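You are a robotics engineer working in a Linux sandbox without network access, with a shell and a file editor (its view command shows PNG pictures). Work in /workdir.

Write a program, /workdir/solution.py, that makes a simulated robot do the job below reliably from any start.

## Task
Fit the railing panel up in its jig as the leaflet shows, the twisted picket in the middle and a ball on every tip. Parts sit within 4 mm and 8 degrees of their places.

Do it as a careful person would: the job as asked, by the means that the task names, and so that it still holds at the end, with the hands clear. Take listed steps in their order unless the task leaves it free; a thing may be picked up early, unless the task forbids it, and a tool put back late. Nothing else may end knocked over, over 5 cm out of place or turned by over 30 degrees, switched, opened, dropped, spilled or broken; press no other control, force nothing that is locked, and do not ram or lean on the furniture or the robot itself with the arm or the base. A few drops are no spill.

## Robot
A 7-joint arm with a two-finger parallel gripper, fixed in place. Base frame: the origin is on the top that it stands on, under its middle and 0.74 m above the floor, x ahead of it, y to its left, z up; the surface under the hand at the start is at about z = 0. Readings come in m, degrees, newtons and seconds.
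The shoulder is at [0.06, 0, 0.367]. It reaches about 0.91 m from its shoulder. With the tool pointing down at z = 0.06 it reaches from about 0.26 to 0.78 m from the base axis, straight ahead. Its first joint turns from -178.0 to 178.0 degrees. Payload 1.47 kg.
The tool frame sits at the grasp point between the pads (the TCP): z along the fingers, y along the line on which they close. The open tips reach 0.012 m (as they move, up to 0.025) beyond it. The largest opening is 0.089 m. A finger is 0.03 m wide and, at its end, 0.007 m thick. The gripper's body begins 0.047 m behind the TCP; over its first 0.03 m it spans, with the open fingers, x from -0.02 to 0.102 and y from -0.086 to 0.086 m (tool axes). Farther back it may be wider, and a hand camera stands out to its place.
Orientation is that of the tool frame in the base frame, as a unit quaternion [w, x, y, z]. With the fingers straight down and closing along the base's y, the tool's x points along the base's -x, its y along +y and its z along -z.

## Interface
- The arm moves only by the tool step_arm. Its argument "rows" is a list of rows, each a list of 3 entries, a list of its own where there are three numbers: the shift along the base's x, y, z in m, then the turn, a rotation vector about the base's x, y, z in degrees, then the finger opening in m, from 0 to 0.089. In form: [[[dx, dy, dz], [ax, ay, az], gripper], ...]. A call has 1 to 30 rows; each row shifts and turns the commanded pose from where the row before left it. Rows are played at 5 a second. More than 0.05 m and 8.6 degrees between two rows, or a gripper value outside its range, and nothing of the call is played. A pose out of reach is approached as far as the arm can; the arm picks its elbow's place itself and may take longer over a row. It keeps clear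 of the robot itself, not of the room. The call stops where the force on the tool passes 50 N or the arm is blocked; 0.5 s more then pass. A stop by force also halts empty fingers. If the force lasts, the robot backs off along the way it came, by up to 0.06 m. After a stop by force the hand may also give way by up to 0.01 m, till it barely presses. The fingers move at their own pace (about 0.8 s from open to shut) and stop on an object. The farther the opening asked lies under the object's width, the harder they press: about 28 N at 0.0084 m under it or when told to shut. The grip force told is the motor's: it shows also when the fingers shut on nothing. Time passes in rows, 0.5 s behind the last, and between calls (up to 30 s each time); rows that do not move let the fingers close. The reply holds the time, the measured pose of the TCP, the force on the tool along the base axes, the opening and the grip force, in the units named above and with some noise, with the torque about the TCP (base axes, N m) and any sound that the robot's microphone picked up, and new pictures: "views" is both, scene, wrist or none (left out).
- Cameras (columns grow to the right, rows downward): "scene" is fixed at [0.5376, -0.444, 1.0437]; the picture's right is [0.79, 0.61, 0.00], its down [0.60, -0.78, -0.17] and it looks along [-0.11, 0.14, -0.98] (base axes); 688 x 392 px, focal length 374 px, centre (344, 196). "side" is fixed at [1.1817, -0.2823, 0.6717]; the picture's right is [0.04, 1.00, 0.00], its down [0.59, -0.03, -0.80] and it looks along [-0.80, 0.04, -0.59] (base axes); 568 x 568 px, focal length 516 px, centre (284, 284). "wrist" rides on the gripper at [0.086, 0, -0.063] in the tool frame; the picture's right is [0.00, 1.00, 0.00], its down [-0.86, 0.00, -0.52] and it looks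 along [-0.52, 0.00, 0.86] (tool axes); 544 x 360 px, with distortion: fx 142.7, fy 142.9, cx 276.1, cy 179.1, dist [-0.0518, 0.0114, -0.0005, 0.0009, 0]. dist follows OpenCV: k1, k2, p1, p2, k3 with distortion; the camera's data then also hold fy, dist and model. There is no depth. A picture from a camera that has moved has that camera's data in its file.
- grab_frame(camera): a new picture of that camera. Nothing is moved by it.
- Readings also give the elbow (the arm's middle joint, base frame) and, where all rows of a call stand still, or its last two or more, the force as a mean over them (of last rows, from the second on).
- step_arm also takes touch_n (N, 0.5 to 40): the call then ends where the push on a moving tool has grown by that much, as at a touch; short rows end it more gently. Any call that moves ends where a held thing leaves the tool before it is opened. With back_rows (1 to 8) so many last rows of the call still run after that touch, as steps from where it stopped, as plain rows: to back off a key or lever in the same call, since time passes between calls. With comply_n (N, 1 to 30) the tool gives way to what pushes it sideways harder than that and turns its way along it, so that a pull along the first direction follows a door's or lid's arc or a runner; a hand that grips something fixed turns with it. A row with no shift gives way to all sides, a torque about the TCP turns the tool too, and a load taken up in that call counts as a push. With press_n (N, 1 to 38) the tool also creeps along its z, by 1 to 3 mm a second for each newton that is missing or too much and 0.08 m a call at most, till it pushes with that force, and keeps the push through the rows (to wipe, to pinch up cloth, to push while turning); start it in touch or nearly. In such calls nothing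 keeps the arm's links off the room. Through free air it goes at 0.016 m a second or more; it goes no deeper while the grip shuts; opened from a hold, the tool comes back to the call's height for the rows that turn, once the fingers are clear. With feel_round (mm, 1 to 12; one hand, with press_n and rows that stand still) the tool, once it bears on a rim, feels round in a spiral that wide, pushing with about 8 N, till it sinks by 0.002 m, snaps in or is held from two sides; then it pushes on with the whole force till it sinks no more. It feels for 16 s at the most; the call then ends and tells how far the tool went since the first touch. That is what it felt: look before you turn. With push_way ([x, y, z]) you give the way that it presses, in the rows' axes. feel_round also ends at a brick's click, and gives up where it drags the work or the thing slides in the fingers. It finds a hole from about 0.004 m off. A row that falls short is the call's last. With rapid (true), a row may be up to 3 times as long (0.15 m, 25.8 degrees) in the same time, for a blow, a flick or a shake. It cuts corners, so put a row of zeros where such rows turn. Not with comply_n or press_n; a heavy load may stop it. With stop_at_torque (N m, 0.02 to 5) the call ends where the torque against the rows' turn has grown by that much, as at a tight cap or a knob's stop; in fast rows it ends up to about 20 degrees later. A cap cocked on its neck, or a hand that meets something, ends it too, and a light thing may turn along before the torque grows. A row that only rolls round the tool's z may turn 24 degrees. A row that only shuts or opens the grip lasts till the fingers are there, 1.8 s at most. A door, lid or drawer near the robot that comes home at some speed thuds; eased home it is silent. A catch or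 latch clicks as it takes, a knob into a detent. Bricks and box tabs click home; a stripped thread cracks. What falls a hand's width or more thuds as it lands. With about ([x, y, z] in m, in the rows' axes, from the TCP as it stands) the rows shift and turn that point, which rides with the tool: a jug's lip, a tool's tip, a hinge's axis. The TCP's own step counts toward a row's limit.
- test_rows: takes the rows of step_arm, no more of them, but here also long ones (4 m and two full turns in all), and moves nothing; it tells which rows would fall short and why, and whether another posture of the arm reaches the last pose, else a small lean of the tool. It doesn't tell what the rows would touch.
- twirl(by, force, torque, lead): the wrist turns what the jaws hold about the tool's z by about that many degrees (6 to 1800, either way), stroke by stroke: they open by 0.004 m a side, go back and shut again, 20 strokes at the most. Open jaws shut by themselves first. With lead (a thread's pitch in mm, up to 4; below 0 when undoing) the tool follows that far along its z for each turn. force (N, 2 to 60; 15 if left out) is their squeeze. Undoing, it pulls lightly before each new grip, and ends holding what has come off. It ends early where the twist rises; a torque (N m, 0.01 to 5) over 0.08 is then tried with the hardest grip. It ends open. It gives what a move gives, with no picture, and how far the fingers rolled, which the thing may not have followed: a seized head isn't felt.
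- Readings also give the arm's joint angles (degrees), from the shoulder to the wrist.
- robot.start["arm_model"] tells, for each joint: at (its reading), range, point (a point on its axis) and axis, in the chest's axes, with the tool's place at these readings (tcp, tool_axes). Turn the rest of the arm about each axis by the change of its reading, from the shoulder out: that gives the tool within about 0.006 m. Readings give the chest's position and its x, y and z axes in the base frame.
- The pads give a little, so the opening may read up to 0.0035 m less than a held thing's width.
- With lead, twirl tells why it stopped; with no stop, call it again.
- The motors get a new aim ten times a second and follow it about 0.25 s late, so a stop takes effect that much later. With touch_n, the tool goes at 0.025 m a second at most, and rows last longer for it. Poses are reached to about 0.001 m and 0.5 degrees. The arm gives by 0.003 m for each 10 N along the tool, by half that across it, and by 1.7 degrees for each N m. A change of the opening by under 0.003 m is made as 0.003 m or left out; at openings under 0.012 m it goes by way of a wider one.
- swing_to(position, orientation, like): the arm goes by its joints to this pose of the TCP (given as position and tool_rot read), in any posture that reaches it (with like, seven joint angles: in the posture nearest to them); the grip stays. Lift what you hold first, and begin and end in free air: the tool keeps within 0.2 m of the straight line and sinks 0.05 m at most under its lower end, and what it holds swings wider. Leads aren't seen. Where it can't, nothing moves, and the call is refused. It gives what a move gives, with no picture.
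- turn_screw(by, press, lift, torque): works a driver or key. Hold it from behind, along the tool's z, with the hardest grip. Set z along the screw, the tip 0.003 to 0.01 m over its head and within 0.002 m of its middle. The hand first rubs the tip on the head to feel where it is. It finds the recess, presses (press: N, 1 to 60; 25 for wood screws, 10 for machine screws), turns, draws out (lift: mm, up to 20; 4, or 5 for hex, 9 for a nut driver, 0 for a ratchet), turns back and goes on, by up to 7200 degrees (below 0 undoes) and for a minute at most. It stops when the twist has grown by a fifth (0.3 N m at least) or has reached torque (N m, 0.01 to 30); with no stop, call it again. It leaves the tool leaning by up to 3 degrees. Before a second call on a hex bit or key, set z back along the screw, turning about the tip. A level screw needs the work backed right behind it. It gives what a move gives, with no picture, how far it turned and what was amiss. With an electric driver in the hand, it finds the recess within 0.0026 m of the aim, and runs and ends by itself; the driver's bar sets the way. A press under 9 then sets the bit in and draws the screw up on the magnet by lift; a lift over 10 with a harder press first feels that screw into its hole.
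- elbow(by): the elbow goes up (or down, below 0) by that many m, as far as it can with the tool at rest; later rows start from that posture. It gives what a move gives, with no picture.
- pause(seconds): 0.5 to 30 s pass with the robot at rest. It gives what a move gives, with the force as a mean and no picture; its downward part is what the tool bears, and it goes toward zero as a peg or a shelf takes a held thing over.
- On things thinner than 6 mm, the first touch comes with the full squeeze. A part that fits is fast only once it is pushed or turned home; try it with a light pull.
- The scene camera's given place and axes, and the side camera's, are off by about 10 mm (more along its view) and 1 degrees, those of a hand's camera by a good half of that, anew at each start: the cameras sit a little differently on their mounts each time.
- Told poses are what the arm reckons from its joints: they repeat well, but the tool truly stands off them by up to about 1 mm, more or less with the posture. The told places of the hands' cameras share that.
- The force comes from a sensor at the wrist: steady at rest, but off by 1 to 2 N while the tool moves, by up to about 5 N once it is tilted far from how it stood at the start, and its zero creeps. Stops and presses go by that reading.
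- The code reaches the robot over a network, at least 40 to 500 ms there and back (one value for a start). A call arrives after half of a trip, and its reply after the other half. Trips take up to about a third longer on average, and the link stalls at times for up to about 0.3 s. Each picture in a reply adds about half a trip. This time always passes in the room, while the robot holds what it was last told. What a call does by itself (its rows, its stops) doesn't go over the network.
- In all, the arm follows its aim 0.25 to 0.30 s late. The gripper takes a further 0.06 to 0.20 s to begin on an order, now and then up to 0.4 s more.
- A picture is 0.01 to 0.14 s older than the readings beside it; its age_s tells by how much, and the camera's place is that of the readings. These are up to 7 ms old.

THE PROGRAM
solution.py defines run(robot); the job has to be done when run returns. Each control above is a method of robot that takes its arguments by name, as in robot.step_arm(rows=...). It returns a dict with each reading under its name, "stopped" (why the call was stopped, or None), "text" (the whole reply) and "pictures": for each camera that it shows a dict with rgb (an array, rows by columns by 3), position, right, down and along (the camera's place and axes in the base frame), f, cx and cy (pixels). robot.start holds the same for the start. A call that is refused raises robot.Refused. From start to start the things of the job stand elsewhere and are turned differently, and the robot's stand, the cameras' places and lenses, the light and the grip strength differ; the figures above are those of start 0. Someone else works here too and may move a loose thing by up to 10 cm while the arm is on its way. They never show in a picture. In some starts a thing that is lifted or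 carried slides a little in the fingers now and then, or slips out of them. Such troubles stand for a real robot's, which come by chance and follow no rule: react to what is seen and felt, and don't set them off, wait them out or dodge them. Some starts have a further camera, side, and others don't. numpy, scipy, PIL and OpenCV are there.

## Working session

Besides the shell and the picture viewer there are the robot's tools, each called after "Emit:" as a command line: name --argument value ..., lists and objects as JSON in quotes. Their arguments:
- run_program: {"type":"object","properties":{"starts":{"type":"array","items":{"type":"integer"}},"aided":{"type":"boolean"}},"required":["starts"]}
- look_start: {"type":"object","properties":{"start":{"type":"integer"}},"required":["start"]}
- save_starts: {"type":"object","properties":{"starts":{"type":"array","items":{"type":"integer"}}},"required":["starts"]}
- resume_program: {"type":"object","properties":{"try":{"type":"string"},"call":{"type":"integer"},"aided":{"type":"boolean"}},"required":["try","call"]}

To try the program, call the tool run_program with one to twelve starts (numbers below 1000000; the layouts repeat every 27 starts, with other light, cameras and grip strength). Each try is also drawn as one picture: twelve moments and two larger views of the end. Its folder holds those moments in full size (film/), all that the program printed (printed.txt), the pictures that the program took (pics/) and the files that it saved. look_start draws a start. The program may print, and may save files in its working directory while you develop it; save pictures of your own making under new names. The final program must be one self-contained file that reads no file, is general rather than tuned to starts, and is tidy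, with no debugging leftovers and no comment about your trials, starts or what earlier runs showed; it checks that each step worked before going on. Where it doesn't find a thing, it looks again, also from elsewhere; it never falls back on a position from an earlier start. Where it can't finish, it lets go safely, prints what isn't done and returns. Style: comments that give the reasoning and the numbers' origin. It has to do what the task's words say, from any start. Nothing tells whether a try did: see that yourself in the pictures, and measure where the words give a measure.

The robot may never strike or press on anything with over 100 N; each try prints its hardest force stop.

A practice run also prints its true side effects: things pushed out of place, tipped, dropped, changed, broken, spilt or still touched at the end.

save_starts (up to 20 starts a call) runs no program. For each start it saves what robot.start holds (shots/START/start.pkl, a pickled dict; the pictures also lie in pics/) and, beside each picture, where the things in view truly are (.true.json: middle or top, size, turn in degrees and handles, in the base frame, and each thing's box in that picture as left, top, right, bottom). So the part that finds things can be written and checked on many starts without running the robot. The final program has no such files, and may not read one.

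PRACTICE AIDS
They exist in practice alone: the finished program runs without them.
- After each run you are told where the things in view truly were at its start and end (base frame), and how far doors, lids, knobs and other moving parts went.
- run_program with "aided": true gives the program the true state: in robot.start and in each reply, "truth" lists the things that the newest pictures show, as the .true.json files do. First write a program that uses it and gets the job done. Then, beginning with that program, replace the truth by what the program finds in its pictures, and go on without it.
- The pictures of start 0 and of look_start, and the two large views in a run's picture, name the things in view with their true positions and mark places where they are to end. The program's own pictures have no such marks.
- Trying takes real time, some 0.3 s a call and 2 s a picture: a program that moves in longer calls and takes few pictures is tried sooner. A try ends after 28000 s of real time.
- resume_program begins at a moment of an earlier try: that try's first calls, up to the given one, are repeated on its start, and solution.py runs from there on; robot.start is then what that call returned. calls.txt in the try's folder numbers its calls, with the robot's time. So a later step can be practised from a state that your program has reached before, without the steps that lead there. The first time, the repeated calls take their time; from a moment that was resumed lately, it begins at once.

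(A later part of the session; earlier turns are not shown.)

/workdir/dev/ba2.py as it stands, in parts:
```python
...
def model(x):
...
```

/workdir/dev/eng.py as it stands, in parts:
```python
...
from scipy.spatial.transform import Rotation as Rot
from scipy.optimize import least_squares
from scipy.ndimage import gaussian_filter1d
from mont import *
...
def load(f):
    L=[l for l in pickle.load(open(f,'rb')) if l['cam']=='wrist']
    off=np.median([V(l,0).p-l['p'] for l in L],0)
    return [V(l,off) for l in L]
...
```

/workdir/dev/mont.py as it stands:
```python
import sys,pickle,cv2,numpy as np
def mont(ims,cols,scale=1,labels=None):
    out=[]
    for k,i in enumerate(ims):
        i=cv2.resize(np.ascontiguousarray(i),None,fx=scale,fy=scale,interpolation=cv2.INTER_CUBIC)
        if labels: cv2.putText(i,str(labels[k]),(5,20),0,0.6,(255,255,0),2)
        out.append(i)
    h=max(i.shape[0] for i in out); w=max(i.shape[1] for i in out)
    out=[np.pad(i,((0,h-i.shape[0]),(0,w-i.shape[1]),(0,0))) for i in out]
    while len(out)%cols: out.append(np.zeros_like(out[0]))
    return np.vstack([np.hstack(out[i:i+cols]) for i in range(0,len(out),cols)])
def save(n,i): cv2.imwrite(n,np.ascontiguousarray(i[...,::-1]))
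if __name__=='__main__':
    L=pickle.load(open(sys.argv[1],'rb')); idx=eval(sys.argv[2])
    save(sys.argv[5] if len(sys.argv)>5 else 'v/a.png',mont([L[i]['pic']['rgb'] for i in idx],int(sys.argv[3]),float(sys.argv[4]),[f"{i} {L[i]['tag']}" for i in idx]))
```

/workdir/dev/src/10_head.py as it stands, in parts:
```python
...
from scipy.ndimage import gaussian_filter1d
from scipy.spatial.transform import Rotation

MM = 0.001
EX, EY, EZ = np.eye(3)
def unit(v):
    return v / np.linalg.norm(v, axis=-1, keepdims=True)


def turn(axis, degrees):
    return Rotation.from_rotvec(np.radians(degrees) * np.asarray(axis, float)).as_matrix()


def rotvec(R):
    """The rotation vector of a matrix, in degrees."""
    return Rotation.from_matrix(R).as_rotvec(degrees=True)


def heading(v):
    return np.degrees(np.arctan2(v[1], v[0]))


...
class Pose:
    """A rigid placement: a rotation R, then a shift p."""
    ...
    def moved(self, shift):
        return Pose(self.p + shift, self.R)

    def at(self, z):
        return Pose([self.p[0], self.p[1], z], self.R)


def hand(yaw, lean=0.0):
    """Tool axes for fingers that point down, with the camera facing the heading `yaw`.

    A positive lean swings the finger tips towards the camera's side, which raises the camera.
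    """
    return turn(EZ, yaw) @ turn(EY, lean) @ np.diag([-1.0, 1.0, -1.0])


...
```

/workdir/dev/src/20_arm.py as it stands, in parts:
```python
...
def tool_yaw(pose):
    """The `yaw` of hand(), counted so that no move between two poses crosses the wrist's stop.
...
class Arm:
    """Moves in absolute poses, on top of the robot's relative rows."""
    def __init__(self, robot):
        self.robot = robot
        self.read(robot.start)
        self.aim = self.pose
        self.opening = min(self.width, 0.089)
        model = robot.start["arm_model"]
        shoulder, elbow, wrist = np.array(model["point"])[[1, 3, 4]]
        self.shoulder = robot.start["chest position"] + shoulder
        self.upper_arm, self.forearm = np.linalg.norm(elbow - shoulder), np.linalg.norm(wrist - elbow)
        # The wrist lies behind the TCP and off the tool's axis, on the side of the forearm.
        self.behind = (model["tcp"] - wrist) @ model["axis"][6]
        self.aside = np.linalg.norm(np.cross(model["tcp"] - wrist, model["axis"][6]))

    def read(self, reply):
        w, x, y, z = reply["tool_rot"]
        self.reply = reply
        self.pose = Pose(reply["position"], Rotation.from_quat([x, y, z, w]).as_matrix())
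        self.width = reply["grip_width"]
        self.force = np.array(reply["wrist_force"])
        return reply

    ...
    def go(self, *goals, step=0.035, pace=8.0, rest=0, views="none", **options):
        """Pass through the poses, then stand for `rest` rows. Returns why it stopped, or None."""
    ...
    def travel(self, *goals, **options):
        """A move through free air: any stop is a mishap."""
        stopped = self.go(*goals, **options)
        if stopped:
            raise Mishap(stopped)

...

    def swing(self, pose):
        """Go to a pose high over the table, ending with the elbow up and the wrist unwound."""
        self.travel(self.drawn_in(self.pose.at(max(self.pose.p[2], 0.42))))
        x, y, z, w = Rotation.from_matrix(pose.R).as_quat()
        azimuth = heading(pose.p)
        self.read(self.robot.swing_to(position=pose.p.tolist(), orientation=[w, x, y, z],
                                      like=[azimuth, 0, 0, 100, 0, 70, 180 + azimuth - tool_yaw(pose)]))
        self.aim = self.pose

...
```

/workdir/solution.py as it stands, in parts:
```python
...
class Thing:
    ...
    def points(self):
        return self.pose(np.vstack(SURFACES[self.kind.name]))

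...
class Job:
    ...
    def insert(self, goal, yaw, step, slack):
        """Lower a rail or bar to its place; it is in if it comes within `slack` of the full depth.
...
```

Emit:
run_program --starts '[0]' --aided true

```text
start 0: the program ran to its end; ended at 1263 s after 557 calls; force stops 0; side effects: none; picture: runs/024_start0/film.png
truly, at the start (base frame, m): punched tube rail middle [0.419, -0.363, 0.01], turned -4.0 degrees; punched flat rail middle [0.392, -0.468, 0.013], turned -5.0 degrees; end post middle [0.17, -0.374, 0.098], turned 0.0 degrees; end post middle [0.17, -0.324, 0.098], turned 0.0 degrees; plain picket middle [0.17, -0.274, 0.094], turned 0.0 degrees; twisted picket middle [0.17, -0.224, 0.094], turned 0.0 degrees; plain picket middle [0.17, -0.174, 0.094], turned 0.0 degrees; cast picket shoe middle [0.667, -0.453, 0.012], turned -28.0 degrees; cast picket shoe middle [0.735, -0.341, 0.012], turned -26.0 degrees; large ball finial middle [0.668, -0.294, 0.026], turned 10.0 degrees; small ball finial middle [0.598, -0.151, 0.02], turned 35.0 degrees; small ball finial middle [0.684, -0.232, 0.02], turned 11.0 degrees; small ball finial middle [0.711, -0.182, 0.02], turned 14.0 degrees; large ball finial middle [0.605, -0.421, 0.026], turned 6.0 degrees
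truly, at the end (base frame, m): punched tube rail middle [0.43, -0.264, 0.018], turned 0.0 degrees; punched flat rail middle [0.43, -0.264, 0.172], turned 0.0 degrees; end post middle [0.3, -0.264, 0.098], turned 1.0 degrees; end post middle [0.56, -0.264, 0.098], turned 3.0 degrees; plain picket middle [0.365, -0.264, 0.098], turned 2.0 degrees; twisted picket middle [0.43, -0.264, 0.098], turned 2.0 degrees; plain picket middle [0.493, -0.235, 0.03], turned -90.0 degrees; cast picket shoe middle [0.466, -0.191, 0.014], turned 146.0 degrees; cast picket shoe middle [0.365, -0.264, 0.04], turned -90.0 degrees; large ball finial middle [0.3, -0.264, 0.202], turned -87.0 degrees; small ball finial middle [0.364, -0.265, 0.196], turned -88.0 degrees; small ball finial middle [0.43, -0.265, 0.196], turned -88.0 degrees; small ball finial middle [0.495, -0.264, 0.196], turned -126.0 degrees; large ball finial middle [0.56, -0.264, 0.202], turned 4.0 degrees
  0.7] err[-1.2  0.8  0.2] tilt 0
Trying again: the large ball is not where it was
[c473 v132] ROUND 4s small[ 597 -150   29] 1.00; small[ 711 -181   29] 0.99; small[ 684 -232   29] 0.96; large[ 605 -421   34] 0.88
[c474 v132] FETCH t=1086 large[ 605 -421   34] 0.88 [ 605 -421   34] y115 l0
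[c476 v133]    track 0.91  d [-0.1 -0.7 -0.2] err[-0.  -0.4 -0.1] tilt 0
[c477 v134]    track 0.86  d [ 0.2  0.8 -0.1] err[ 0.1  0.4 -0.3] tilt 0
[c481 v135]    track 0.51  d [-0.5  0.3  0.7] err[-0.3  0.7  0.4] tilt 0
[c482 v135]    width 35.3
[c482 v136]    held 0.47 d [ 0.1 -0.2 -0.2] [-0.  0.  0.] err[0.1 0.8 0.6] tilt 1
[c485 v137]    held 0.82 d [ 0.3 -0.   0.1] [-0.   0.6  0. ] err[1.4 0.4 0.5] tilt 0
[c490 v137]    fit_round (0, 0) dz -7.8 [ 560 -264  214] y115 l-1
[c495 v137] FETCH t=1137 small[ 597 -150   29] 1.00 [ 597 -150   29] y166 l0
[c498 v138]    track 1.00  d [ 0.7  0.  -0.5] err[-0.   0.7 -0.4] tilt 0
[c500 v139]    track 0.94  d [-0.8 -0.1 -0.6] err[-0.8  0.6 -1. ] tilt 0
[c502 v140]    track 0.91  d [-0.8  0.5  0.8] err[-1.6  1.1 -0.2] tilt 0
[c503 v140]    width 23.9
[c503 v141]    held 0.96 d [ 0.6 -0.3 -0.4] [0.  0.1 0. ] err[-1.1  0.9  0.2] tilt 0
[c506 v142]    held 1.00 d [-0.2 -0.1 -0.1] [ 0.  -0.6  0. ] err[ 1.8  0.4 -0.2] tilt 0
[c512 v142]    fit_round (0, 0) dz -9.6 [ 366 -264  206] y47 l1
[c517 v142] FETCH t=1179 small[ 684 -232   29] 0.96 [ 684 -232   29] y161 l0
[c520 v143]    track 1.00  d [ 0.1  0.1 -0.5] err[-0.3  0.3 -0.2] tilt 0
[c521 v144]    track 0.98  d [-0.8  0.3 -0.9] err[-1.1  0.6 -1.1] tilt 0
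[c523 v145]    track 0.82  d [-0.7  0.2  0.8] err[-1.9  0.8 -0.3] tilt 0
[c524 v145]    width 23.5
[c524 v146]    held 0.85 d [ 0.5 -0.5 -0.3] [0. 0. 0.] err[-1.   0.7 -0.1] tilt 0
[c527 v147]    held 1.00 d [-0.1  0.1  0. ] [-0.1 -0.1 -0. ] err[ 1.9  0.5 -0.5] tilt 0
[c531 v147]    fit_round (0, 0) dz -10.4 [ 430 -263  206] y66 l0
[c536 v147] FETCH t=1220 small[ 711 -181   29] 0.99 [ 711 -181   29] y166 l0
[c539 v148]    track 1.00  d [ 0.2 -0.3 -0.6] err[ 0.3  0.3 -0.3] tilt 0
[c540 v149]    track 1.00  d [-0.7  0.2 -0.6] err[-0.4  0.5 -0.9] tilt 0
[c543 v150]    track 0.86  d [-1.   0.3  0.6] err[-1.4  0.9 -0.3] tilt 0
[c544 v150]    width 23.9
[c544 v151]    held 0.88 d [ 0.7 -0.4 -0.4] [0.  0.1 0. ] err[-1.7  1.   0.1] tilt 0
[c547 v152]    held 1.00 d [-0.3 -0.1  0. ] [ 0.1 -0.7  0. ] err[ 1.6  0.2 -0.4] tilt 0
[c550 v152]    fit_round (0, 0) dz -11.9 [ 495 -263  204] y30 l1
The panel is fitted up.
[c557 v152] END t=1262 cpu=99
```

```bash
cd /workdir && head -175 runs/024_start0/printed.txt | cut -c1-260
```

```text
[c12 v5] jig [ 430.2 -264.     0.1] 0.27 mount [ 7.4  0.6 -5. ]
[c26 v13] ROUND 12s end p[ 170 -374   99] 0.83; plain[ 170 -274   95] 0.83; end p[ 170 -324   98] 0.80; plain[ 170 -174   95] 0.61; tube [ 419 -364   11] 0.82; flat [ 392 -470   13] 0.79; plain[  74 -262   20](z-0.00) 0.92; shoe[ 102 -325   15](z0.00) 1.00; sh
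[c27 v13] FETCH t=68 tube [ 419 -364   11] 0.82 [ 419 -364   25] y176 l0
[c29 v14]    track 0.94 holes 0.88 d [0.2 0.9 0.2] err[-0.1  0.1  0.8] tilt 0
[c30 v15]    track 0.94 holes 0.90 d [ 0.   0.1 -0.1] err[-0.   0.2  0.7] tilt 0
[c35 v16]    track 0.97 holes 0.95 d [0.1 0.2 0.4] err[0.1 0.3 1.2] tilt 0
[c36 v16]    width 30.0
[c36 v17]    held 0.95 d [-0.  -0.2  0. ] [ 0.  0. -0.] err[0.1 0.5 1.1] tilt 0
[c39 v18]    held 0.90 d [ 0.2 -0.1 -0.3] [-0.  -0.2  0. ] err[0.9 0.8 1.7] tilt 1
[c44 v18]    insert (0, 0) dz 4.0 [ 430 -264   36] y180 l0
[c47 v18] TEST would fall short: row 3, 4 (row 3: the arm would meet the robot's body; short by 0.043 m and 10.0 degrees; another posture of the arm reaches the last
[c48 v18] FETCH t=118 shoe[ 102 -325   15](z0.00) 1.00 [ 101 -323   29] y104 l16
[c50 v19]    track 0.07  d [-1.3 -0.7 -0. ] err[-566.4  120.6    2.5] tilt 0
Trying again: the shoe is not where it was
[c63 v27] ROUND 10s end p[ 170 -324   99] 0.84; end p[ 170 -374   99] 0.83; plain[ 170 -274   95] 0.81; plain[ 170 -174   95] 0.62; flat [ 392 -470   13] 0.79; plain[  74 -264    6](z0.00) 0.89; shoe[  16 -332   14](z0.00) 1.00; shoe[  64 -331    5] 1.00; smal
[c64 v27] FETCH t=160 end p[ 170 -324   99] 0.84 [ 170 -324  165] y0 l0
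[c66 v28]    track 0.89  d [ 1.4 -0.1 -1.4] err[ 1.3 -0.4 -0.8] tilt 0
[c67 v29]    track 0.91  d [ 0.5 -0.  -0.3] err[ 1.8 -0.4 -1.2] tilt 0
[c70 v30]    track 0.84  d [0.4 0.2 0.6] err[ 2.2 -0.2 -0.6] tilt 0
[c71 v30]    width 19.9
[c74 v31]    held 0.79 d [ 0.6 -0.3  2.2] [-0.   0.5 -0. ] err[ 1.6 -0.3 -0.6] tilt 0
[c78 v31]    insert (0, 0) dz -0.8 [ 560 -264  165] y0 l-0
[c81 v31] FETCH t=203 end p[ 170 -374   99] 0.83 [ 170 -374  165] y0 l0
[c83 v32]    track 0.97  d [ 0.7  0.  -2.1] err[ 1.  -0.3 -1.2] tilt 0
[c84 v33]    track 0.95  d [ 1.4 -0.1 -1.1] err[ 2.4 -0.4 -2.3] tilt 0
[c89 v34]    track 0.90  d [-0.1  0.1  2. ] err[ 2.3 -0.3 -0.3] tilt 0
[c90 v34]    width 19.9
[c93 v35]    held 0.82 d [ 0.6 -0.2 -0.1] [-0.1  0.3 -0. ] err[ 1.7  0.  -0.8] tilt 0
[c99 v35]    insert (0, 0) dz -0.3 [ 301 -264  163] y0 l-1
[c102 v35] FETCH t=241 plain[ 170 -174   95] 0.62 [ 169 -174  161] y0 l0
[c103 v35] TEXT step_arm the upper arm leant on something, up to 143 N
[c103 v35] STOP step_arm stopped in row 8: the arm was blocked (upper arm on something outside); the commanded pose is now the measured one
Trying again: stopped in row 8: the arm was blocked (upper arm on something outside); the commanded pose is now the measured one
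[c114 v43] ROUND 12s plain[ 171 -274   95] 0.81; plain[ 170 -174   95] 0.63; flat [ 392 -470   13] 0.78; plain[  72 -262   19](z-0.01) 0.59; small[ 597 -150   29] 1.00; small[ 684 -232   29] 0.99; small[ 711 -181   29] 0.99; shoe[ 735 -340    4] 0.94; shoe[ 66
[c115 v43] FETCH t=280 plain[ 170 -174   95] 0.63 [ 169 -174  161] y0 l0
[c116 v43] TEXT step_arm the upper arm leant on something, up to 34 N
[c116 v43] STOP step_arm stopped in row 7: the arm was blocked (upper arm on something outside); the commanded pose is now the measured one
Trying again: stopped in row 7: the arm was blocked (upper arm on something outside); the commanded pose is now the measured one
[c127 v51] ROUND 12s plain[ 171 -274   95] 0.84; plain[ 170 -174   95] 0.63; flat [ 392 -470   13] 0.78; plain[  56 -262   12](z-0.06) 1.00; small[ 597 -150   29] 1.00; small[ 684 -232   29] 0.99; small[ 711 -181   29] 0.98; shoe[ 735 -340    4] 0.97; shoe[ 66
[c128 v51] FETCH t=330 plain[ 170 -174   95] 0.63 [ 169 -174  161] y0 l28
[c131 v52]    track 0.90  d [1.2 0.1 0.1] err[1.  0.1 1.1] tilt 0
[c132 v53]    track 0.99  d [ 0.1 -0.1 -0.4] err[ 1.2 -0.   0.7] tilt 0
[c135 v54]    track 1.00  d [ 0.9 -0.3 -0.3] err[ 2.1 -0.3  0.4] tilt 0
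[c136 v54]    width 12.0
[c138 v54] STOP step_arm stopped in row 8: the held thing left the tool; the commanded pose is now the measured one
Trying again: stopped in row 8: the held thing left the tool; the commanded pose is now the measured one
[c150 v62] ROUND 11s plain[ 170 -274   95] 0.81; plain[ 170 -224   95] 0.63; flat [ 392 -470   13] 0.76; plain[ 455 -199   10](z-0.01) 0.78; small[ 597 -150   29] 1.00; small[ 684 -232   29] 1.00; small[ 711 -181   29] 0.99; shoe[ 735 -340    4] 0.95; shoe[ 66
[c151 v62] FETCH t=397 plain[ 170 -224   95] 0.63 [ 169 -224  161] y0 l0
[c155 v63]    track 0.60  d [-4.2 -1.6  0.1] err[-4.6 -1.1  0.7] tilt 0
[c156 v64]    track 0.64  d [-2.9 -0.4 -0.6] err[-7.5 -1.5  0.1] tilt 0
[c161 v65]    track 0.54  d [-0.   0.   0.6] err[-7.5 -1.5  0.7] tilt 0
[c162 v65]    width 16.0
[c165 v66]    held 0.62 d [-3.7 -0.3 -0.3] [-0.7 -2.8 -0.1] err[-3.9 -1.   1.1] tilt 1
[c171 v66]    insert (0, 0) dz 6.9 [ 430 -263  170] y0 l3
[c174 v66] FETCH t=447 plain[ 170 -274   95] 0.81 [ 170 -274  161] y0 l0
[c176 v67]    track 0.96  d [ 2.1  0.1 -0.8] err[2.4 0.1 0.3] tilt 0
[c177 v68]    track 0.89  d [ 1.2 -0.3 -0.5] err[ 3.6 -0.2 -0.2] tilt 0
[c180 v69]    track 0.68  d [ 1.3 -0.2  2.2] err[ 4.9 -0.4  2. ] tilt 0
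[c181 v69]    width 12.0
[c184 v70]    held 0.76 d [ 0.5 -0.4  0.1] [ 0.1  0.3 -0. ] err[4.2 0.2 2.3] tilt 1
[c189 v70]    insert (0, 0) dz 21.5 [ 366 -264  184] y0 l1
[c193 v70]    insert (1, 0) dz 21.4 [ 368 -265  184] y-0 l1
[c196 v70]    insert (-1, 0) dz 21.7 [ 362 -264  184] y0 l1
[c202 v70]    insert (0, 1) dz 21.4 [ 365 -261  184] y0 l1
[c208 v70]    insert (0, -1) dz 21.3 [ 365 -267  184] y0 l1
[c214 v70]    insert (2, 0) dz 21.3 [ 370 -264  184] y0 l1
[c217 v70]    insert (-2, 0) dz 21.3 [ 360 -264  184] y0 l1
[c220 v71]    held 0.78 d [3.2 0.5 1.7] [-0.3  2.4 -0. ] err[ 2.6  0.1 -0.7] tilt 3
[c223 v71]    insert (0, 0) dz 19.3 [ 365 -264  184] y0 l-1
[c227 v71]    insert (1, 0) dz -0.5 [ 369 -264  164] y-0 l-1
[c230 v71] FETCH t=536 plain[ 455 -199   10](z-0.01) 0.78 [ 459 -199   33] y2 l16
[c233 v72]    track 0.91  d [ 1.3 -0.2 -1.4] err[ 1.1 -0.1  2.4] tilt 90
[c234 v73]    track 0.91  d [-0.2  0.3  0. ] err[0.8 0.2 2.5] tilt 90
[c239 v74]    track 0.88  d [ 0.3 -0.2  0.4] err[1.1 0.1 2.8] tilt 90
[c240 v74]    width 12.0
[c245 v74]    set_down  dz 4.3 [ 535 -364   34] y1 l15
[c248 v74] FETCH t=568 plain[ 531 -364    6](z0.00) 1.00 [ 443 -364   29] y180 l55
[c253 v75]    track 0.94  d [-1.6  0.4  0.9] err[-2.   0.9  0.9] tilt 90
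[c254 v76]    track 0.94  d [-0.  -0.4  0.6] err[-2.   0.4  1.5] tilt 90
[c257 v77]    track 0.77  d [-1.3  0.3  1.3] err[-3.3  0.7  2.8] tilt 90
[c258 v77]    width 12.0
[c261 v77] TEXT step_arm heard: thud
[c261 v77] STOP step_arm stopped in row 14: the held thing left the tool; the commanded pose is now the measured one
Trying again: stopped in row 14: the held thing left the tool; the commanded pose is now the measured one
[c273 v85] ROUND 12s flat [ 392 -470   13] 0.79; plain[ 422 -343   22](z-0.17) 0.73; small[ 597 -150   29] 1.00; small[ 711 -181   28] 1.00; small[ 684 -232   29] 1.00; shoe[ 735 -340    4] 0.96; shoe[ 668 -453    4] 0.96; large[ 668 -294   34] 0.88; large[ 60
[c274 v85] FETCH t=640 plain[ 422 -343   22](z-0.17) 0.73 [ 422 -343   38] y130 l0
[c276 v86]    track 0.74  d [ 1.2 -0.8  0.3] err[ 0.6 -1.3  0.9] tilt 99
[c278 v87]    track 0.76  d [-0.6  0.6 -0.9] err[ 0.1 -0.7 -0. ] tilt 99
[c280 v88]    track 0.67  d [ 2.  -2.2  1.9] err[ 2.  -2.9  1.8] tilt 99
[c281 v88]    width 12.0
[c284 v88] TEXT step_arm heard: thud
[c284 v88] STOP step_arm stopped in row 7: the held thing left the tool; the commanded pose is now the measured one
Trying again: stopped in row 7: the held thing left the tool; the commanded pose is now the measured one
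[c299 v96] ROUND 11s flat [ 392 -470   13] 0.79; plain[ 455 -351    8](z-0.01) 0.82; small[ 597 -150   29] 1.00; small[ 711 -181   29] 1.00; small[ 684 -232   29] 0.98; shoe[ 667 -453    4] 0.96; shoe[ 735 -340    4] 0.95; large[ 605 -421   34] 0.86; large[ 66
[c300 v96] FETCH t=709 plain[ 455 -351    8](z-0.01) 0.82 [ 455 -351   29] y152 l0
[c303 v97]    track 0.83  d [ 4.1 -2.   5.1] err[1.  0.1 7.3] tilt 90
[c305 v98]    track 0.84  d [-0.9  0.8 -2.9] err[0.1 0.9 4.5] tilt 90
[c309 v99]    track 0.79  d [-0.  -0.2 -1.7] err[0.1 0.7 2.8] tilt 90
[c310 v99]    width 12.0
[c316 v99]    set_down  dz 3.1 [ 531 -362   31] y180 l1
[c319 v99] FETCH t=755 plain[ 531 -364    6](z-0.00) 1.00 [ 443 -364   29] y180 l55
[c323 v100]    track 0.96  d [-0.5  1.4  0.7] err[-1.8 -0.1  0.7] tilt 90
[c324 v101]    track 0.93  d [ 1.   0.1 -0.3] err[-0.9  0.   0.5] tilt 90
[c329 v102]    track 0.80  d [-1.8  0.1  2.9] err[-2.7  0.1  3.4] tilt 90
[c330 v102]    width 12.0
[c334 v103]    held 0.79 d [-0.9 -0.5  3.2] [ 0.1 -0.4 -0.2] err[ 0.7 -0.9  0.9] tilt 165
[c339 v103]    insert (0, 0) dz -1.1 [ 496 -285  185] y90 l-34
[c340 v103] TEXT step_arm heard: thud
[c342 v103] FETCH t=802 shoe[ 667 -453    4] 0.96 [ 664 -451   28] y146 l16
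[c345 v104]    track 1.00  d [-0.8  0.8 -0.4] err[-0.4  0.8 -1.5] tilt 0
[c346 v105]    track 1.00  d [-0.6  0.1 -0.2] err[-1.   0.9 -1.8] tilt 0
[c349 v106]    track 0.86  d [-0.5  0.2  0.2] err[-1.5  1.1 -1.6] tilt 0
[c350 v106]    width 28.8
[c350 v107]    held 0.86 d [ 0.1 -0.3  0.1] [ 0. -0.  0.] err[-1.2  1.4 -1.7] tilt 0
[c353 v108]    held 0.88 d [-0.8 -0.1  0.6] [ 0.  -1.4  0. ] err[ 1.3  0.9 -1.4] tilt 0
[c356 v108]    fit_round (0, 0) dz -11.1 [ 499 -262  207] y30 l18
[c359 v108] TEXT step_arm heard: thud
[c361 v108] FETCH t=843 shoe[ 735 -340    4] 0.95 [ 731 -338   28] y155 l16
[c364 v109]    track 1.00  d [-0.3 -0.2 -0.3] err[-0.5  0.9 -1.8] tilt 0
[c365 v110]    track 1.00  d [-0.4  0.1 -0.2] err[-0.9  1.  -1.9] tilt 0
[c368 v111]    track 0.89  d [-0.6  0.   0.1] err[-1.5  1.1 -1.8] tilt 0
[c369 v111]    width 28.8
[c369 v112]    held 0.96 d [-0.5 -0.3  0.1] [ 0. -0.  0.] err[-0.8  1.3 -2.1] tilt 0
[c372 v113]    held 1.00 d [-0.3 -0.1  0.2] [ 0.  -0.6  0. ] err[ 1.4  0.6 -2.2] tilt 0
[c378 v113]    fit_round (0, 0) dz -6.8 [ 364 -260  211] y90 l17
[c381 v113] TEXT step_arm heard: thud
[c383 v113] FETCH t=896 flat [ 392 -470   13] 0.79 [ 392 -470   33] y176 l0
[c386 v114]    track 0.97 holes 0.95 d [0.1 2.3 0.6] err[0.  0.6 0.9] tilt 3
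[c388 v115]    track 0.95 holes 0.92 d [-0.2 -0.5  0.2] err[-0.2  0.1  1.1] tilt 3
[c391 v116]    track 0.94 holes 0.93 d [0.4 0.1 0.1] err[0.3 0.1 1.2] tilt 3
[c392 v116]    width 25.2
[c392 v117]    held 0.94 d [-0.1 -0.4 -0. ] [ 0.  -0.1 -0. ] err[ 0.2 -0.   1.2] tilt 3
[c395 v118]    held 0.83 d [-0.3 -0.   0.2] [-0.  0.  0.] err[-0.3  0.1  1.2] tilt 0
[c399 v118]    insert (0, 0) dz 1.0 [ 428 -264  193] y180 l4
[c402 v118] FETCH t=933 large[ 668 -294   34] 0.86 [ 668 -294   34] y156 l0
[c405 v119]    track 0.79  d [-8.7  0.6 -0.1] err[-9.   0.9 -0.5] tilt 0
[c406 v120]    track 0.76  d [0.6 2.3 0.1] err[-8.3  3.2 -0.4] tilt 0
[c408 v121]    track 0.50  d [ 2.5 -1.4 -0.2] err[-5.9  1.8 -0.6] tilt 0
[c409 v121]    width 35.3
[c409 v122]    held 0.33 d [0. 0. 0.] [0. 0. 0.] err[-5.7  2.1 -0.6] tilt 0
[c412 v123]    held 0.35 d [0. 0. 0.] [0. 0. 0.] err[5.5 3.3 1.5] tilt 0
[c416 v123]    fit_round (0, 0) dz -6.1 [ 299 -264  216] y149 l-0
[c424 v123]    fit_round (1, 0) dz -3.9 [ 302 -263  218] y62 l0
[c431 v123]    fit_round (-1, 0) dz -4.9 [ 300 -262  218] y63 l-0
[c436 v123]    fit_round (0, 1) dz -6.0 [ 301 -261  216] y65 l-0
[c441 v123]    fit_round (0, -1) dz -5.7 [ 300 -264  217] y66 l-0
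[c446 v124]    held 0.73 d [-2.8 -0.2  2. ] [ 0.1 -6.6  0. ] err[ 2.5  1.6 -1.5] tilt 11
[c452 v124]    fit_round (0, 0) dz -7.9 [ 302 -261  216] y67 l6
[c457 v124] FETCH t=1050 large[ 605 -421   34] 0.86 [ 605 -421   34] y145 l0
[c459 v125]    track 0.85  d [-0.7 -0.4 -0.2] err[-0.7 -0.4 -0.3] tilt 0
[c460 v126]    track 0.83  d [ 0.   0.9 -0.2] err[-0.7  0.5 -0.5] tilt 0
[c463 v127]    track 0.34  d [-0.5  0.3  0.7] err[-1.2  0.8  0.2] tilt 0
Trying again: the large ball is not where it was
[c473 v132] ROUND 4s small[ 597 -150   29] 1.00; small[ 711 -181   29] 0.99; small[ 684 -232   29] 0.96; large[ 605 -421   34] 0.88
[c474 v132] FETCH t=1086 large[ 605 -421   34] 0.88 [ 605 -421   34] y115 l0
[c476 v133]    track 0.91  d [-0.1 -0.7 -0.2] err[-0.  -0.4 -0.1] tilt 0
[c477 v134]    track 0.86  d [ 0.2  0.8 -0.1] err[ 0.1  0.4 -0.3] tilt 0
[c481 v135]    track 0.51  d [-0.5  0.3  0.7] err[-0.3  0.7  0.4] tilt 0
[c482 v135]    width 35.3
[c482 v136]    held 0.47 d [ 0.1 -0.2 -0.2] [-0.  0.  0.] err[0.1 0.8 0.6] tilt 1
[c485 v137]    held 0.82 d [ 0.3 -0.   0.1] [-0.   0.6  0. ] err[1.4 0.4 0.5] tilt 0
[c490 v137]    fit_round (0, 0) dz -7.8 [ 560 -264  214] y115 l-1
[c495 v137] FETCH t=1137 small[ 597 -150   29] 1.00 [ 597 -150   29] y166 l0
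[c498 v138]    track 1.00  d [ 0.7  0.  -0.5] err[-0.   0.7 -0.4] tilt 0
[c500 v139]    track 0.94  d [-0.8 -0.1 -0.6] err[-0.8  0.6 -1. ] tilt 0
[c502 v140]    track 0.91  d [-0.8  0.5  0.8] err[-1.6  1.1 -0.2] tilt 0
[c503 v140]    width 23.9
[c503 v141]    held 0.96 d [ 0.6 -0.3 -0.4] [0.  0.1 0. ] err[-1.1  0.9  0.2] tilt 0
[c506 v142]    held 1.00 d [-0.2 -0.1 -0.1] [ 0.  -0.6  0. ] err[ 1.8  0.4 -0.2] tilt 0
[c512 v142]    fit_round (0, 0) dz -9.6 [ 366 -264  206] y47 l1
[c517 v142] FETCH t=1179 small[ 684 -232   29] 0.96 [ 684 -232   29] y161 l0
[c520 v143]    track 1.00  d [ 0.1  0.1 -0.5] err[-0.3  0.3 -0.2] tilt 0
[c521 v144]    track 0.98  d [-0.8  0.3 -0.9] err[-1.1  0.6 -1.1] tilt 0
[c523 v145]    track 0.82  d [-0.7  0.2  0.8] err[-1.9  0.8 -0.3] tilt 0
[c524 v145]    width 23.5
```

View /workdir/runs/024_start0/film.png

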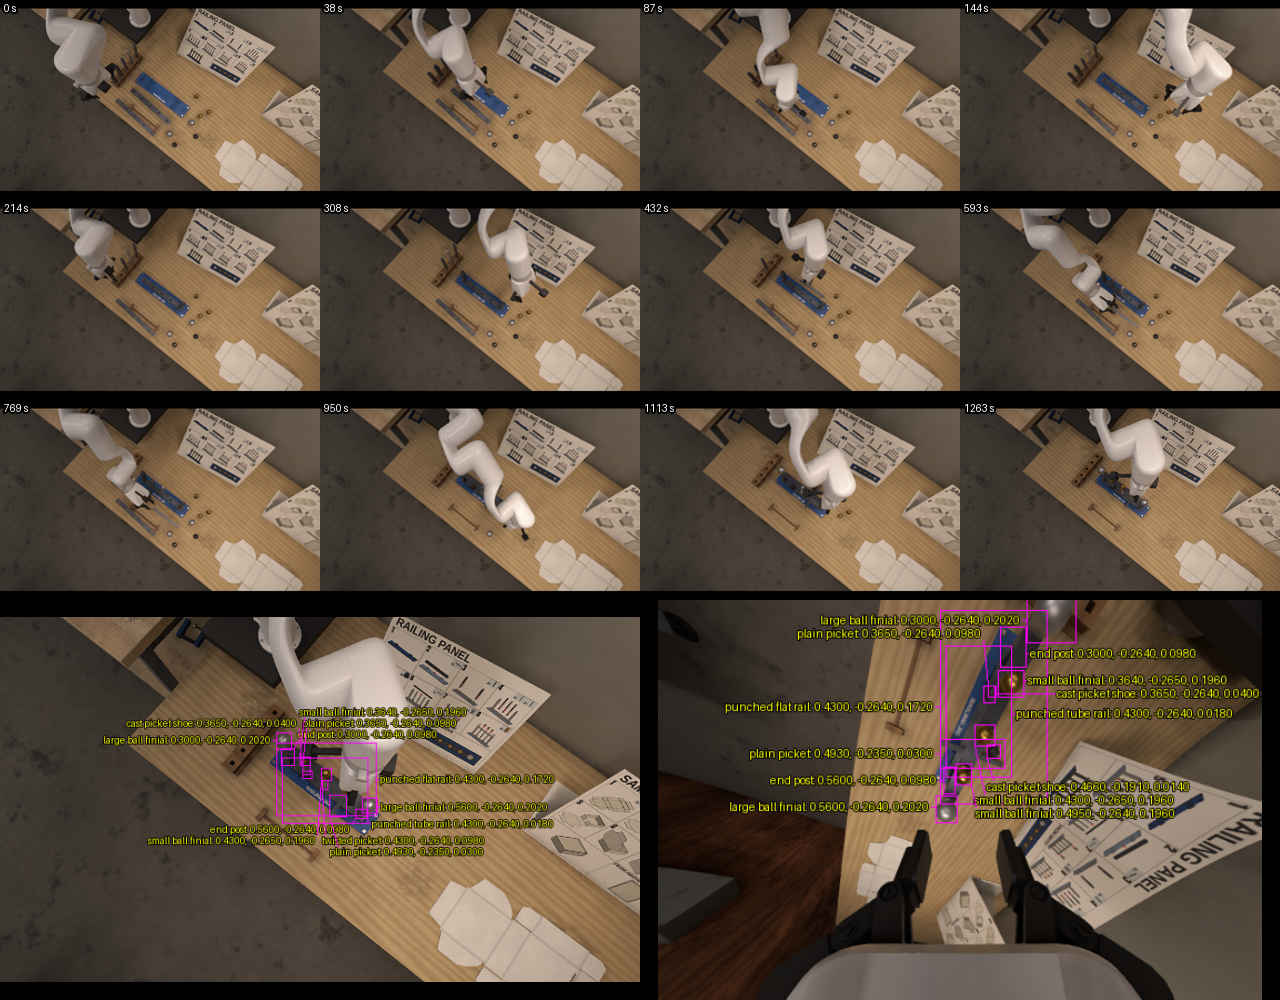

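```bash
cd /workdir && python3 - <<'E'
import pickle,numpy as np
np.set_printoptions(suppress=True,linewidth=170,precision=1)
L=pickle.load(open('runs/024_start0/log.pkl','rb'))
for i in [11,12,13,28,30,32,34,35,36,52,54,63,65,67,69,103]:
    l=L[i]; print(i,l['tag'],l['p']*1000,l['q'],np.array(l['elbow'])*1000)
print([t for t in L[103]['truth'] if 'plain' in t['name']]); print(L[103]['R']*100,L[103]['held'])
E
grep -n "^10[0-4] " runs/024_start0/calls.txt | cut -c1-200
python3 dev/mont.py runs/024_start0/log.pkl "[77,88,102,103,119,120,121,123,127]" 3 0.85 v/a.png
```

```text
11 look_from [ 229.6 -296.1  260.7] [10.2, -47.1, -63.7, 144.9, -44.8, 68.6, -23.5] [-127.1  -80.8  583.9]
12 look_from [ 229.9 -326.1  260.4] [-44.1, -15.0, -18.1, 143.4, -5.7, 51.4, -13.2] [ 29.    7.9 663.1]
13 look_from [ 240.2 -295.6  260.5] [-60.0, -19.1, 1.2, 147.9, 0.8, 51.0, 120.4] [ 38.1  41.2 661.1]
28 fetch [ 169.2 -323.1  284.2] [-53.9, -22.7, -16.7, 145.6, -7.2, 57.0, 114.4] [  8.1  45.1 657. ]
30 advance [ 171.4 -324.3  162.9] [-52.4, -5.8, -19.2, 154.6, -3.7, 30.9, 111.5] [ 57.9 -26.  664. ]
32 fetch [ 169.1 -373.6  284.6] [-48.2, -13.4, -24.4, 137.0, -6.8, 55.7, 111.5] [ 29.   2. 663.]
34 advance [ 172.7 -374.6  162.4] [-47.0, 3.0, -26.1, 145.1, 2.6, 32.1, 104.4] [ 85.9 -61.  657. ]
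35 fit_bar [ 299.7 -323.6  233. ] [-38.3, -5.2, -15.1, 139.3, -1.8, 45.5, 127.6] [ 70.  -25.9 663. ]
36 look_from [ 429.3 -303.7  279.9] [-43.4, -3.5, -0.1, 134.0, 22.9, 37.1, -60.8] [ 85.  -23.9 662.9]
52 fetch [ 171.1 -173.2  280.7] [-51.4, -34.4, 12.5, 155.1, -11.7, 79.9, 141.6] [ -7.9 103.  637.8]
54 advance [ 170.7 -173.5  160.7] [-54.5, -15.9, 14.8, 164.3, -17.4, 53.9, 151.9] [ 52.8  33.  663.1]
63 fetch [ 172.1 -223.4  279.3] [-81.7, -45.7, 17.4, 160.8, 13.5, 64.4, 104.2] [ 50.  175.  606.9]
65 advance [ 162.4 -226.   159.8] [-81.6, -26.2, 20.8, 172.4, 16.5, 33.3, 102.9] [ 66.1  87.  652. ]
67 fetch [ 170.8 -273.3  281. ] [-87.2, -34.1, 18.4, 154.0, 11.5, 59.3, 102.2] [ 71.  124.  637.9]
69 advance [ 173.  -274.5  160.3] [-89.0, -14.6, 23.7, 163.2, 11.7, 31.0, 103.4] [ 81.1  27.9 663.1]
103 fit_bar [ 449.9 -442.5  232.4] [108.7, -45.4, -151.6, 70.9, -6.8, 82.6, 43.6] [ 160.9 -220.   540.1]
[{'name': 'plain picket', 'centre': [0.365, -0.264, 0.098], 'size': [0.012, 0.012, 0.18], 'yaw': 0.0, 'tilt': 0, 'foot_top_z': [0.008, 0.188]}, {'name': 'plain picket', 'centre': [0.45, -0.443, 0.141], 'size': [0.012, 0.012, 0.18], 'yaw': 90.0, 'tilt': 165, 'foot_top_z': [0.053, 0.23]}]
[[   0.7 -100.     0.2]
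 [ -94.1   -0.6   33.7]
 [ -33.7   -0.4  -94.1]] ('plain picket', array([0. , 0. , 0.1]), array([[-0.8,  0. , -0.6],
       [ 0. ,  1. , -0. ],
       [ 0.6,  0. , -0.8]]))
100:100 239.4 s step_arm
101:101 241.0 s step_arm
102:102 241.3 s test_rows
103:103 245.8 s step_arm
104:104 247.8 s step_arm
```

View /workdir/v/a.png

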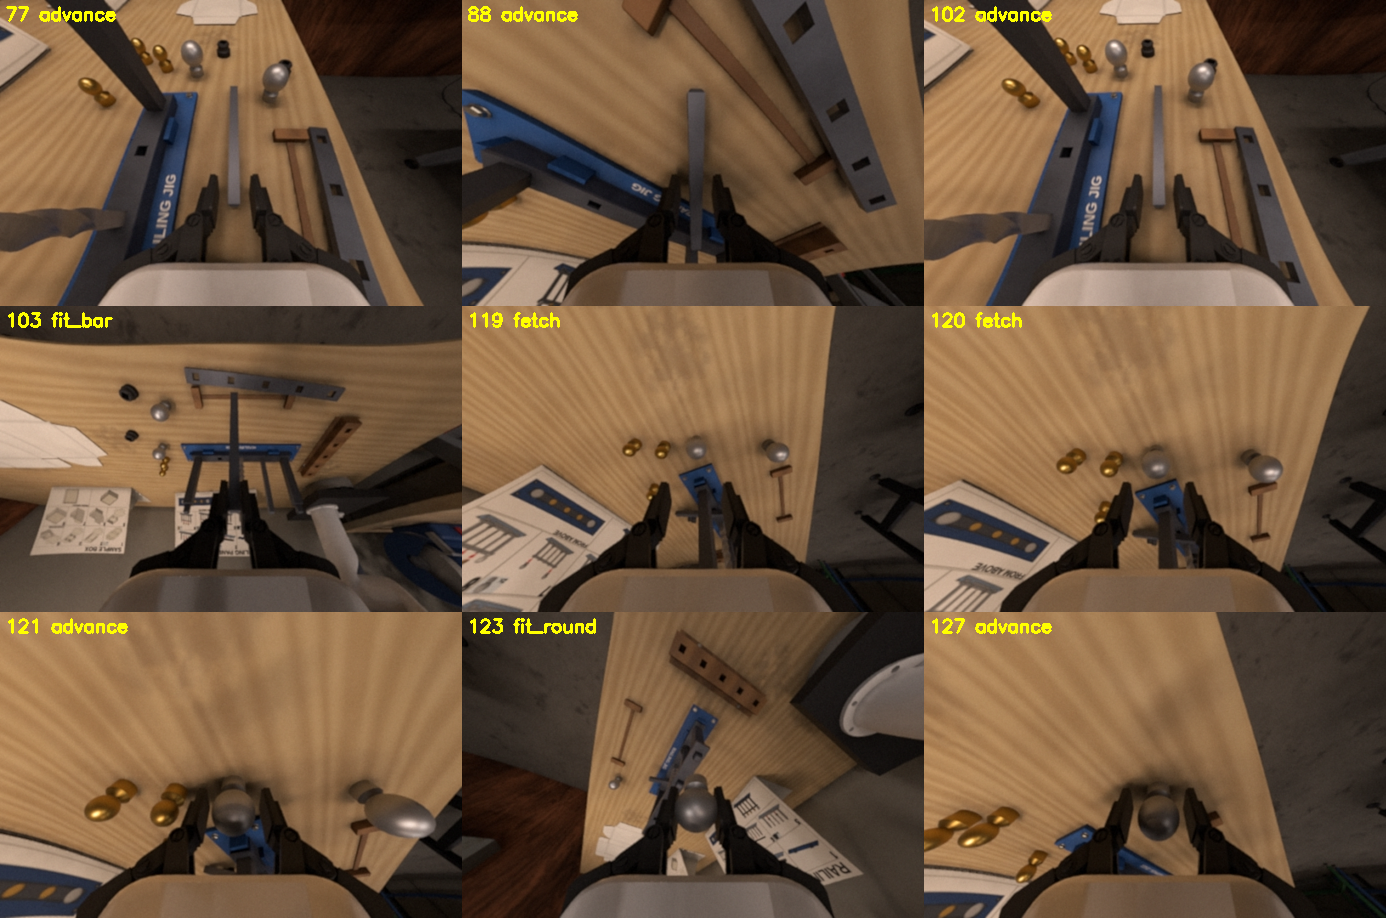

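```bash
cd /workdir && cat > dev/post.py <<'E'
from lib import *
L=pickle.load(open(f'/workdir/runs/{sys.argv[1]}/log.pkl','rb'))
for i in eval(sys.argv[2]):
    l=L[i]; P=Pose(l['p'],l['R']); sh=np.array([.06,0,.367]); out=unit((P([0,0,-.26])-sh)*[1,1,0]); e=np.array(l['elbow'])-sh
    print(i,'c%d'%l['call'],l['tag'][:7],np.round(l['p']*1000).astype(int),'y%.0f l%.0f'%(tool_yaw(P),np.degrees(np.arcsin(P.R[2,0]))),np.round(l['q']).astype(int),'elbow out %.0f side %.0f'%(e@out*1000,e@np.cross(EZ,out)*1000))
E
cd dev; python3 post.py 024_start0 "list(range(0,16))+[18,19,20,71,72,74,75,76,77,78,99,100,101,102,103,104,105,108,113,114,118,119,123,124,125]"; sed -n 328,342p ../runs/024_start0/calls.txt
```

```text
0 c3 find_ji [ 425 -262  400] y148 l0 [-36  -6   0 112   0  74  -4] elbow out 22 side -0
1 c4 find_ji [ 393 -256  279] y180 l20 [-30 -15 -12 146  17  35 -54] elbow out -23 side -18
2 c6 find_ji [ 422 -316   90] y270 l-0 [ -30   27  -11  126   10   28 -138] elbow out 178 side 25
3 c7 find_ji [ 482 -261   80] y180 l-0 [ -4  34 -27 121  30  32 -52] elbow out 190 side 75
4 c9 find_ji [ 421 -206   90] y90 l-0 [ 13  25 -38 138  36  26  34] elbow out 140 side 84
5 c11 find_ji [ 362 -261   80] y-0 l-0 [ 12  29 -46 140  50  28 104] elbow out 136 side 115
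6 c14 look_fr [ 429 -305  280] y180 l20 [ 40 -26 -82 134 -20  37 -29] elbow out 46 side -124
7 c16 look_fr [ 599 -184  280] y180 l25 [ 36  18 -60 120  45  34 -53] elbow out 97 side 77
8 c18 look_fr [ 600 -384  280] y180 l25 [ -6  34 -42  93  51  51 -70] elbow out 180 side 85
9 c20 look_fr [ 669 -204  280] y90 l20 [ 20  41 -45  83  10  60  70] elbow out 208 side 79
10 c22 look_fr [ 389 -245  280] y90 l20 [  5 -17 -34 142 -37  48  87] elbow out -21 side -46
11 c23 look_fr [ 230 -296  261] y180 l-0 [ 10 -47 -64 145 -45  69 -24] elbow out -23 side -202
12 c25 look_fr [ 230 -326  260] y135 l-0 [-44 -15 -18 143  -6  51 -13] elbow out -21 side -24
13 c26 look_fr [ 240 -296  260] y0 l-0 [-60 -19   1 148   1  51 120] elbow out -47 side 3
14 c29 fetch [ 419 -364  145] y176 l-0 [-49  24   4 118  -3  38 -40] elbow out 165 side -7
15 c30 fetch [ 420 -363   85] y176 l-0 [-48  32   3 118  -3  30 -39] elbow out 197 side -7
18 c39 fit_rai [ 431 -264   73] y180 l-0 [-40  26   4 131  -5  23 -32] elbow out 178 side -10
19 c50 fetch [  93 -291  144] y104 l16 [-102  -15   34  173   59    7  -50] elbow out -22 side 37
20 c54 look_fr [ 429 -304  280] y180 l20 [-92  -5  48 134  29  38 -65] elbow out 33 side 22
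71 c220 fit_bar [ 364 -324  232] y0 l1 [-78   4  32 130  -3  48 136] elbow out 68 side -9
72 c233 fetch [ 492 -198  149] y2 l16 [-45  28  25 111 -21  60 170] elbow out 176 side -52
74 c239 advance [ 460 -198   32] y2 l16 [-30  38   6 117 -17  41 168] elbow out 220 side -25
75 c252 fetch [ 344 -364   97] y180 l55 [  60  -43 -128  135   80   22 -158] elbow out 196 side -117
76 c254 fetch [ 391 -364   64] y180 l55 [  88  -41 -150  128   97   33 -165] elbow out 222 side -54
77 c257 advance [ 442 -365   30] y180 l55 [  94  -50 -150  118  103   29 -170] elbow out 248 side -65
78 c264 look_fr [ 430 -305  281] y180 l20 [  84    6 -129  134   29   39  -65] elbow out 33 side 24
99 c309 advance [ 458 -352   31] y152 l0 [ 115  -45 -157  110  -32   31    8] elbow out 231 side -77
100 c322 fetch [ 345 -364   98] y180 l55 [  66  -38 -135  135   84   28 -159] elbow out 195 side -90
101 c324 fetch [ 394 -362   64] y181 l55 [  92  -40 -155  128   99   36 -165] elbow out 221 side -39
102 c329 advance [ 444 -362   29] y180 l55 [  98  -49 -154  119  106   32 -170] elbow out 247 side -50
103 c334 fit_bar [ 450 -442  232] y90 l-20 [ 109  -45 -152   71   -7   83   44] elbow out 237 side -49
104 c345 fetch [ 637 -431  144] y146 l16 [ 134  -52 -168   76  -14   37    5] elbow out 262 side -30
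105 c346 fetch [ 650 -440   85] y146 l16 [ 130  -64 -160   68  -27   37   11] elbow out 281 side -46
108 c353 fit_rou [ 498 -261  283] y30 l16 [ 128  -19 -150  101  -24   74  137] elbow out 136 side -41
113 c372 fit_rou [ 368 -262  283] y30 l16 [ 113    5 -147  129  -13   63  122] elbow out 30 side 14
114 c386 fetch [ 392 -469  153] y176 l-0 [ 110  -34 -162  102  -14   46  -42] elbow out 201 side -39
118 c395 fit_rai [ 427 -263  232] y180 l3 [  92   -4 -129  132   -2   44  -36] elbow out 65 side -16
119 c405 fetch [ 668 -294  154] y156 l-0 [ 150  -53 -173   67   -6   61    1] elbow out 265 side -14
123 c412 fit_rou [ 303 -264  287] y30 l-0 [ 101   22 -150  143   13   57   92] elbow out -43 side 57
124 c445 fit_rou [ 302 -264  287] y30 l-0 [  96   23 -146  142   15   58   90] elbow out -41 side 66
125 c459 fetch [ 604 -421  154] y145 l0 [ 126  -60 -149   60  -29   66   10] elbow out 273 side -53
328 770.8 s step_arm
329 773.9 s step_arm
330 776.0 s step_arm
331 782.2 s step_arm
332 783.5 s step_arm
333 788.4 s step_arm
334 789.6 s step_arm
335 791.6 s step_arm
336 793.2 s step_arm
337 794.8 s step_arm
338 796.1 s step_arm
339 798.4 s step_arm
340 800.4 s step_arm
341 802.0 s step_arm
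342 802.4 s test_rows
```

```bash
cd /workdir && python3 - <<'E'
def sub(f,a,b):
    s=open(f).read(); assert a in s,(f,a); open(f,'w').write(s.replace(a,b,1))
sub('dev/src/10_head.py','from scipy.spatial','from scipy.optimize import least_squares\nfrom scipy.spatial')
f='dev/src/20_arm.py'
s=open(f).read()
a=s.index('    def swing(self')
s=s[:a]+'''    def posture(self, pose):
        """The joint angles that reach a pose with the elbow straight up: the third joint at 0."""
        def miss(angles):
            tool = self.start_tool
            for point, axis, change in list(zip(self.points, self.axes, np.insert(angles, 2, 0) - self.at))[::-1]:
                tool = Pose(point, turn(axis, change)) @ tool.moved(-point)
            return [*(tool.p - pose.p) / MM, *rotvec(tool.R @ pose.R.T)]

        azimuth = heading(pose.p)
        return np.insert(least_squares(miss, [azimuth, 0, 110, 0, 60, 180 + azimuth - tool_yaw(pose)]).x, 2, 0)

    def swing(self, pose):
        """Go to a nearby pose in free air by the joints, ending with the elbow straight up."""
        x, y, z, w = Rotation.from_matrix(pose.R).as_quat()
        self.read(self.robot.swing_to(position=pose.p.tolist(), orientation=[w, x, y, z],
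                                      like=self.posture(pose).tolist()))
        self.aim = self.pose
'''
s=s.replace('''        shoulder, elbow, wrist = np.array(model["point"])[[1, 3, 4]]
        self.shoulder = robot.start["chest position"] + shoulder
''','''        chest = np.array(robot.start["chest position"])
        self.points, self.axes, self.at = chest + model["point"], unit(np.array(model["axis"])), model["at"]
        self.start_tool = self.pose
        shoulder, elbow, wrist = self.points[[1, 3, 4]]
        self.shoulder = shoulder
''').replace('''(model["tcp"] - wrist) @ model["axis"][6]''','(self.pose.p - wrist) @ self.axes[6]').replace('''np.cross(model["tcp"] - wrist, model["axis"][6])''','np.cross(self.pose.p - wrist, self.axes[6])')
open(f,'w').write(s)
E
cat > dev/exp2.py <<'E'
np.set_printoptions(suppress=True,linewidth=170,precision=1)
def run(robot):
    a=Arm(robot)
    def P(u,v,z,yaw,lean=0): return Pose([.43+u,-.264+v,z],hand(yaw,lean))
    def sw(p):
        t=a.reply['time']; q0=np.array(a.reply['joint angles']); a.swing(p)
        print('from',q0,'like',a.posture(p).round(),'got',a.reply['joint angles'],'err',(a.pose.p-p.p)*1000,rotvec(a.pose.R@p.R.T),'t %.1f'%(a.reply['time']-t),a.reply['stopped'])
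        a.go(rest=2); print('     rest',(a.pose.p-p.p)*1000,rotvec(a.pose.R@p.R.T))
    a.travel(a.pose.at(.42)); sw(P(0,0,.4,148)); print(a.reply['text'][:300])
    for v in [(-.03,0,.28,180,20),(0,-.055,.15,270),(.06,0,.15,180),(0,.055,.15,90),(.24,.06,.28,90,20),(-.04,.02,.28,90,20),(-.2,-.03,.28,180),(0,-.1,.25,90,-35),(.1,-.1,.15,270,55),(.1,-.1,.3,180)]:
        a.travel(P(*v)); sw(P(*v))
    for v in [(.17,.08,.28,180,25),(.17,-.12,.28,180,25),(.24,.06,.28,90,20)]: sw(P(*v))
    a.go(P(.5,0,.3,180)); print(a.reply['text']); print(a.reply.keys())
    a.go(rest=2); print(a.pose.p)
    a.go(a.aim.moved([-.1,0,0])); print(a.pose.p,a.reply['text'][:200])
E
cat dev/src/[12]*.py dev/exp2.py > solution.py
```

```text
(no output)
```

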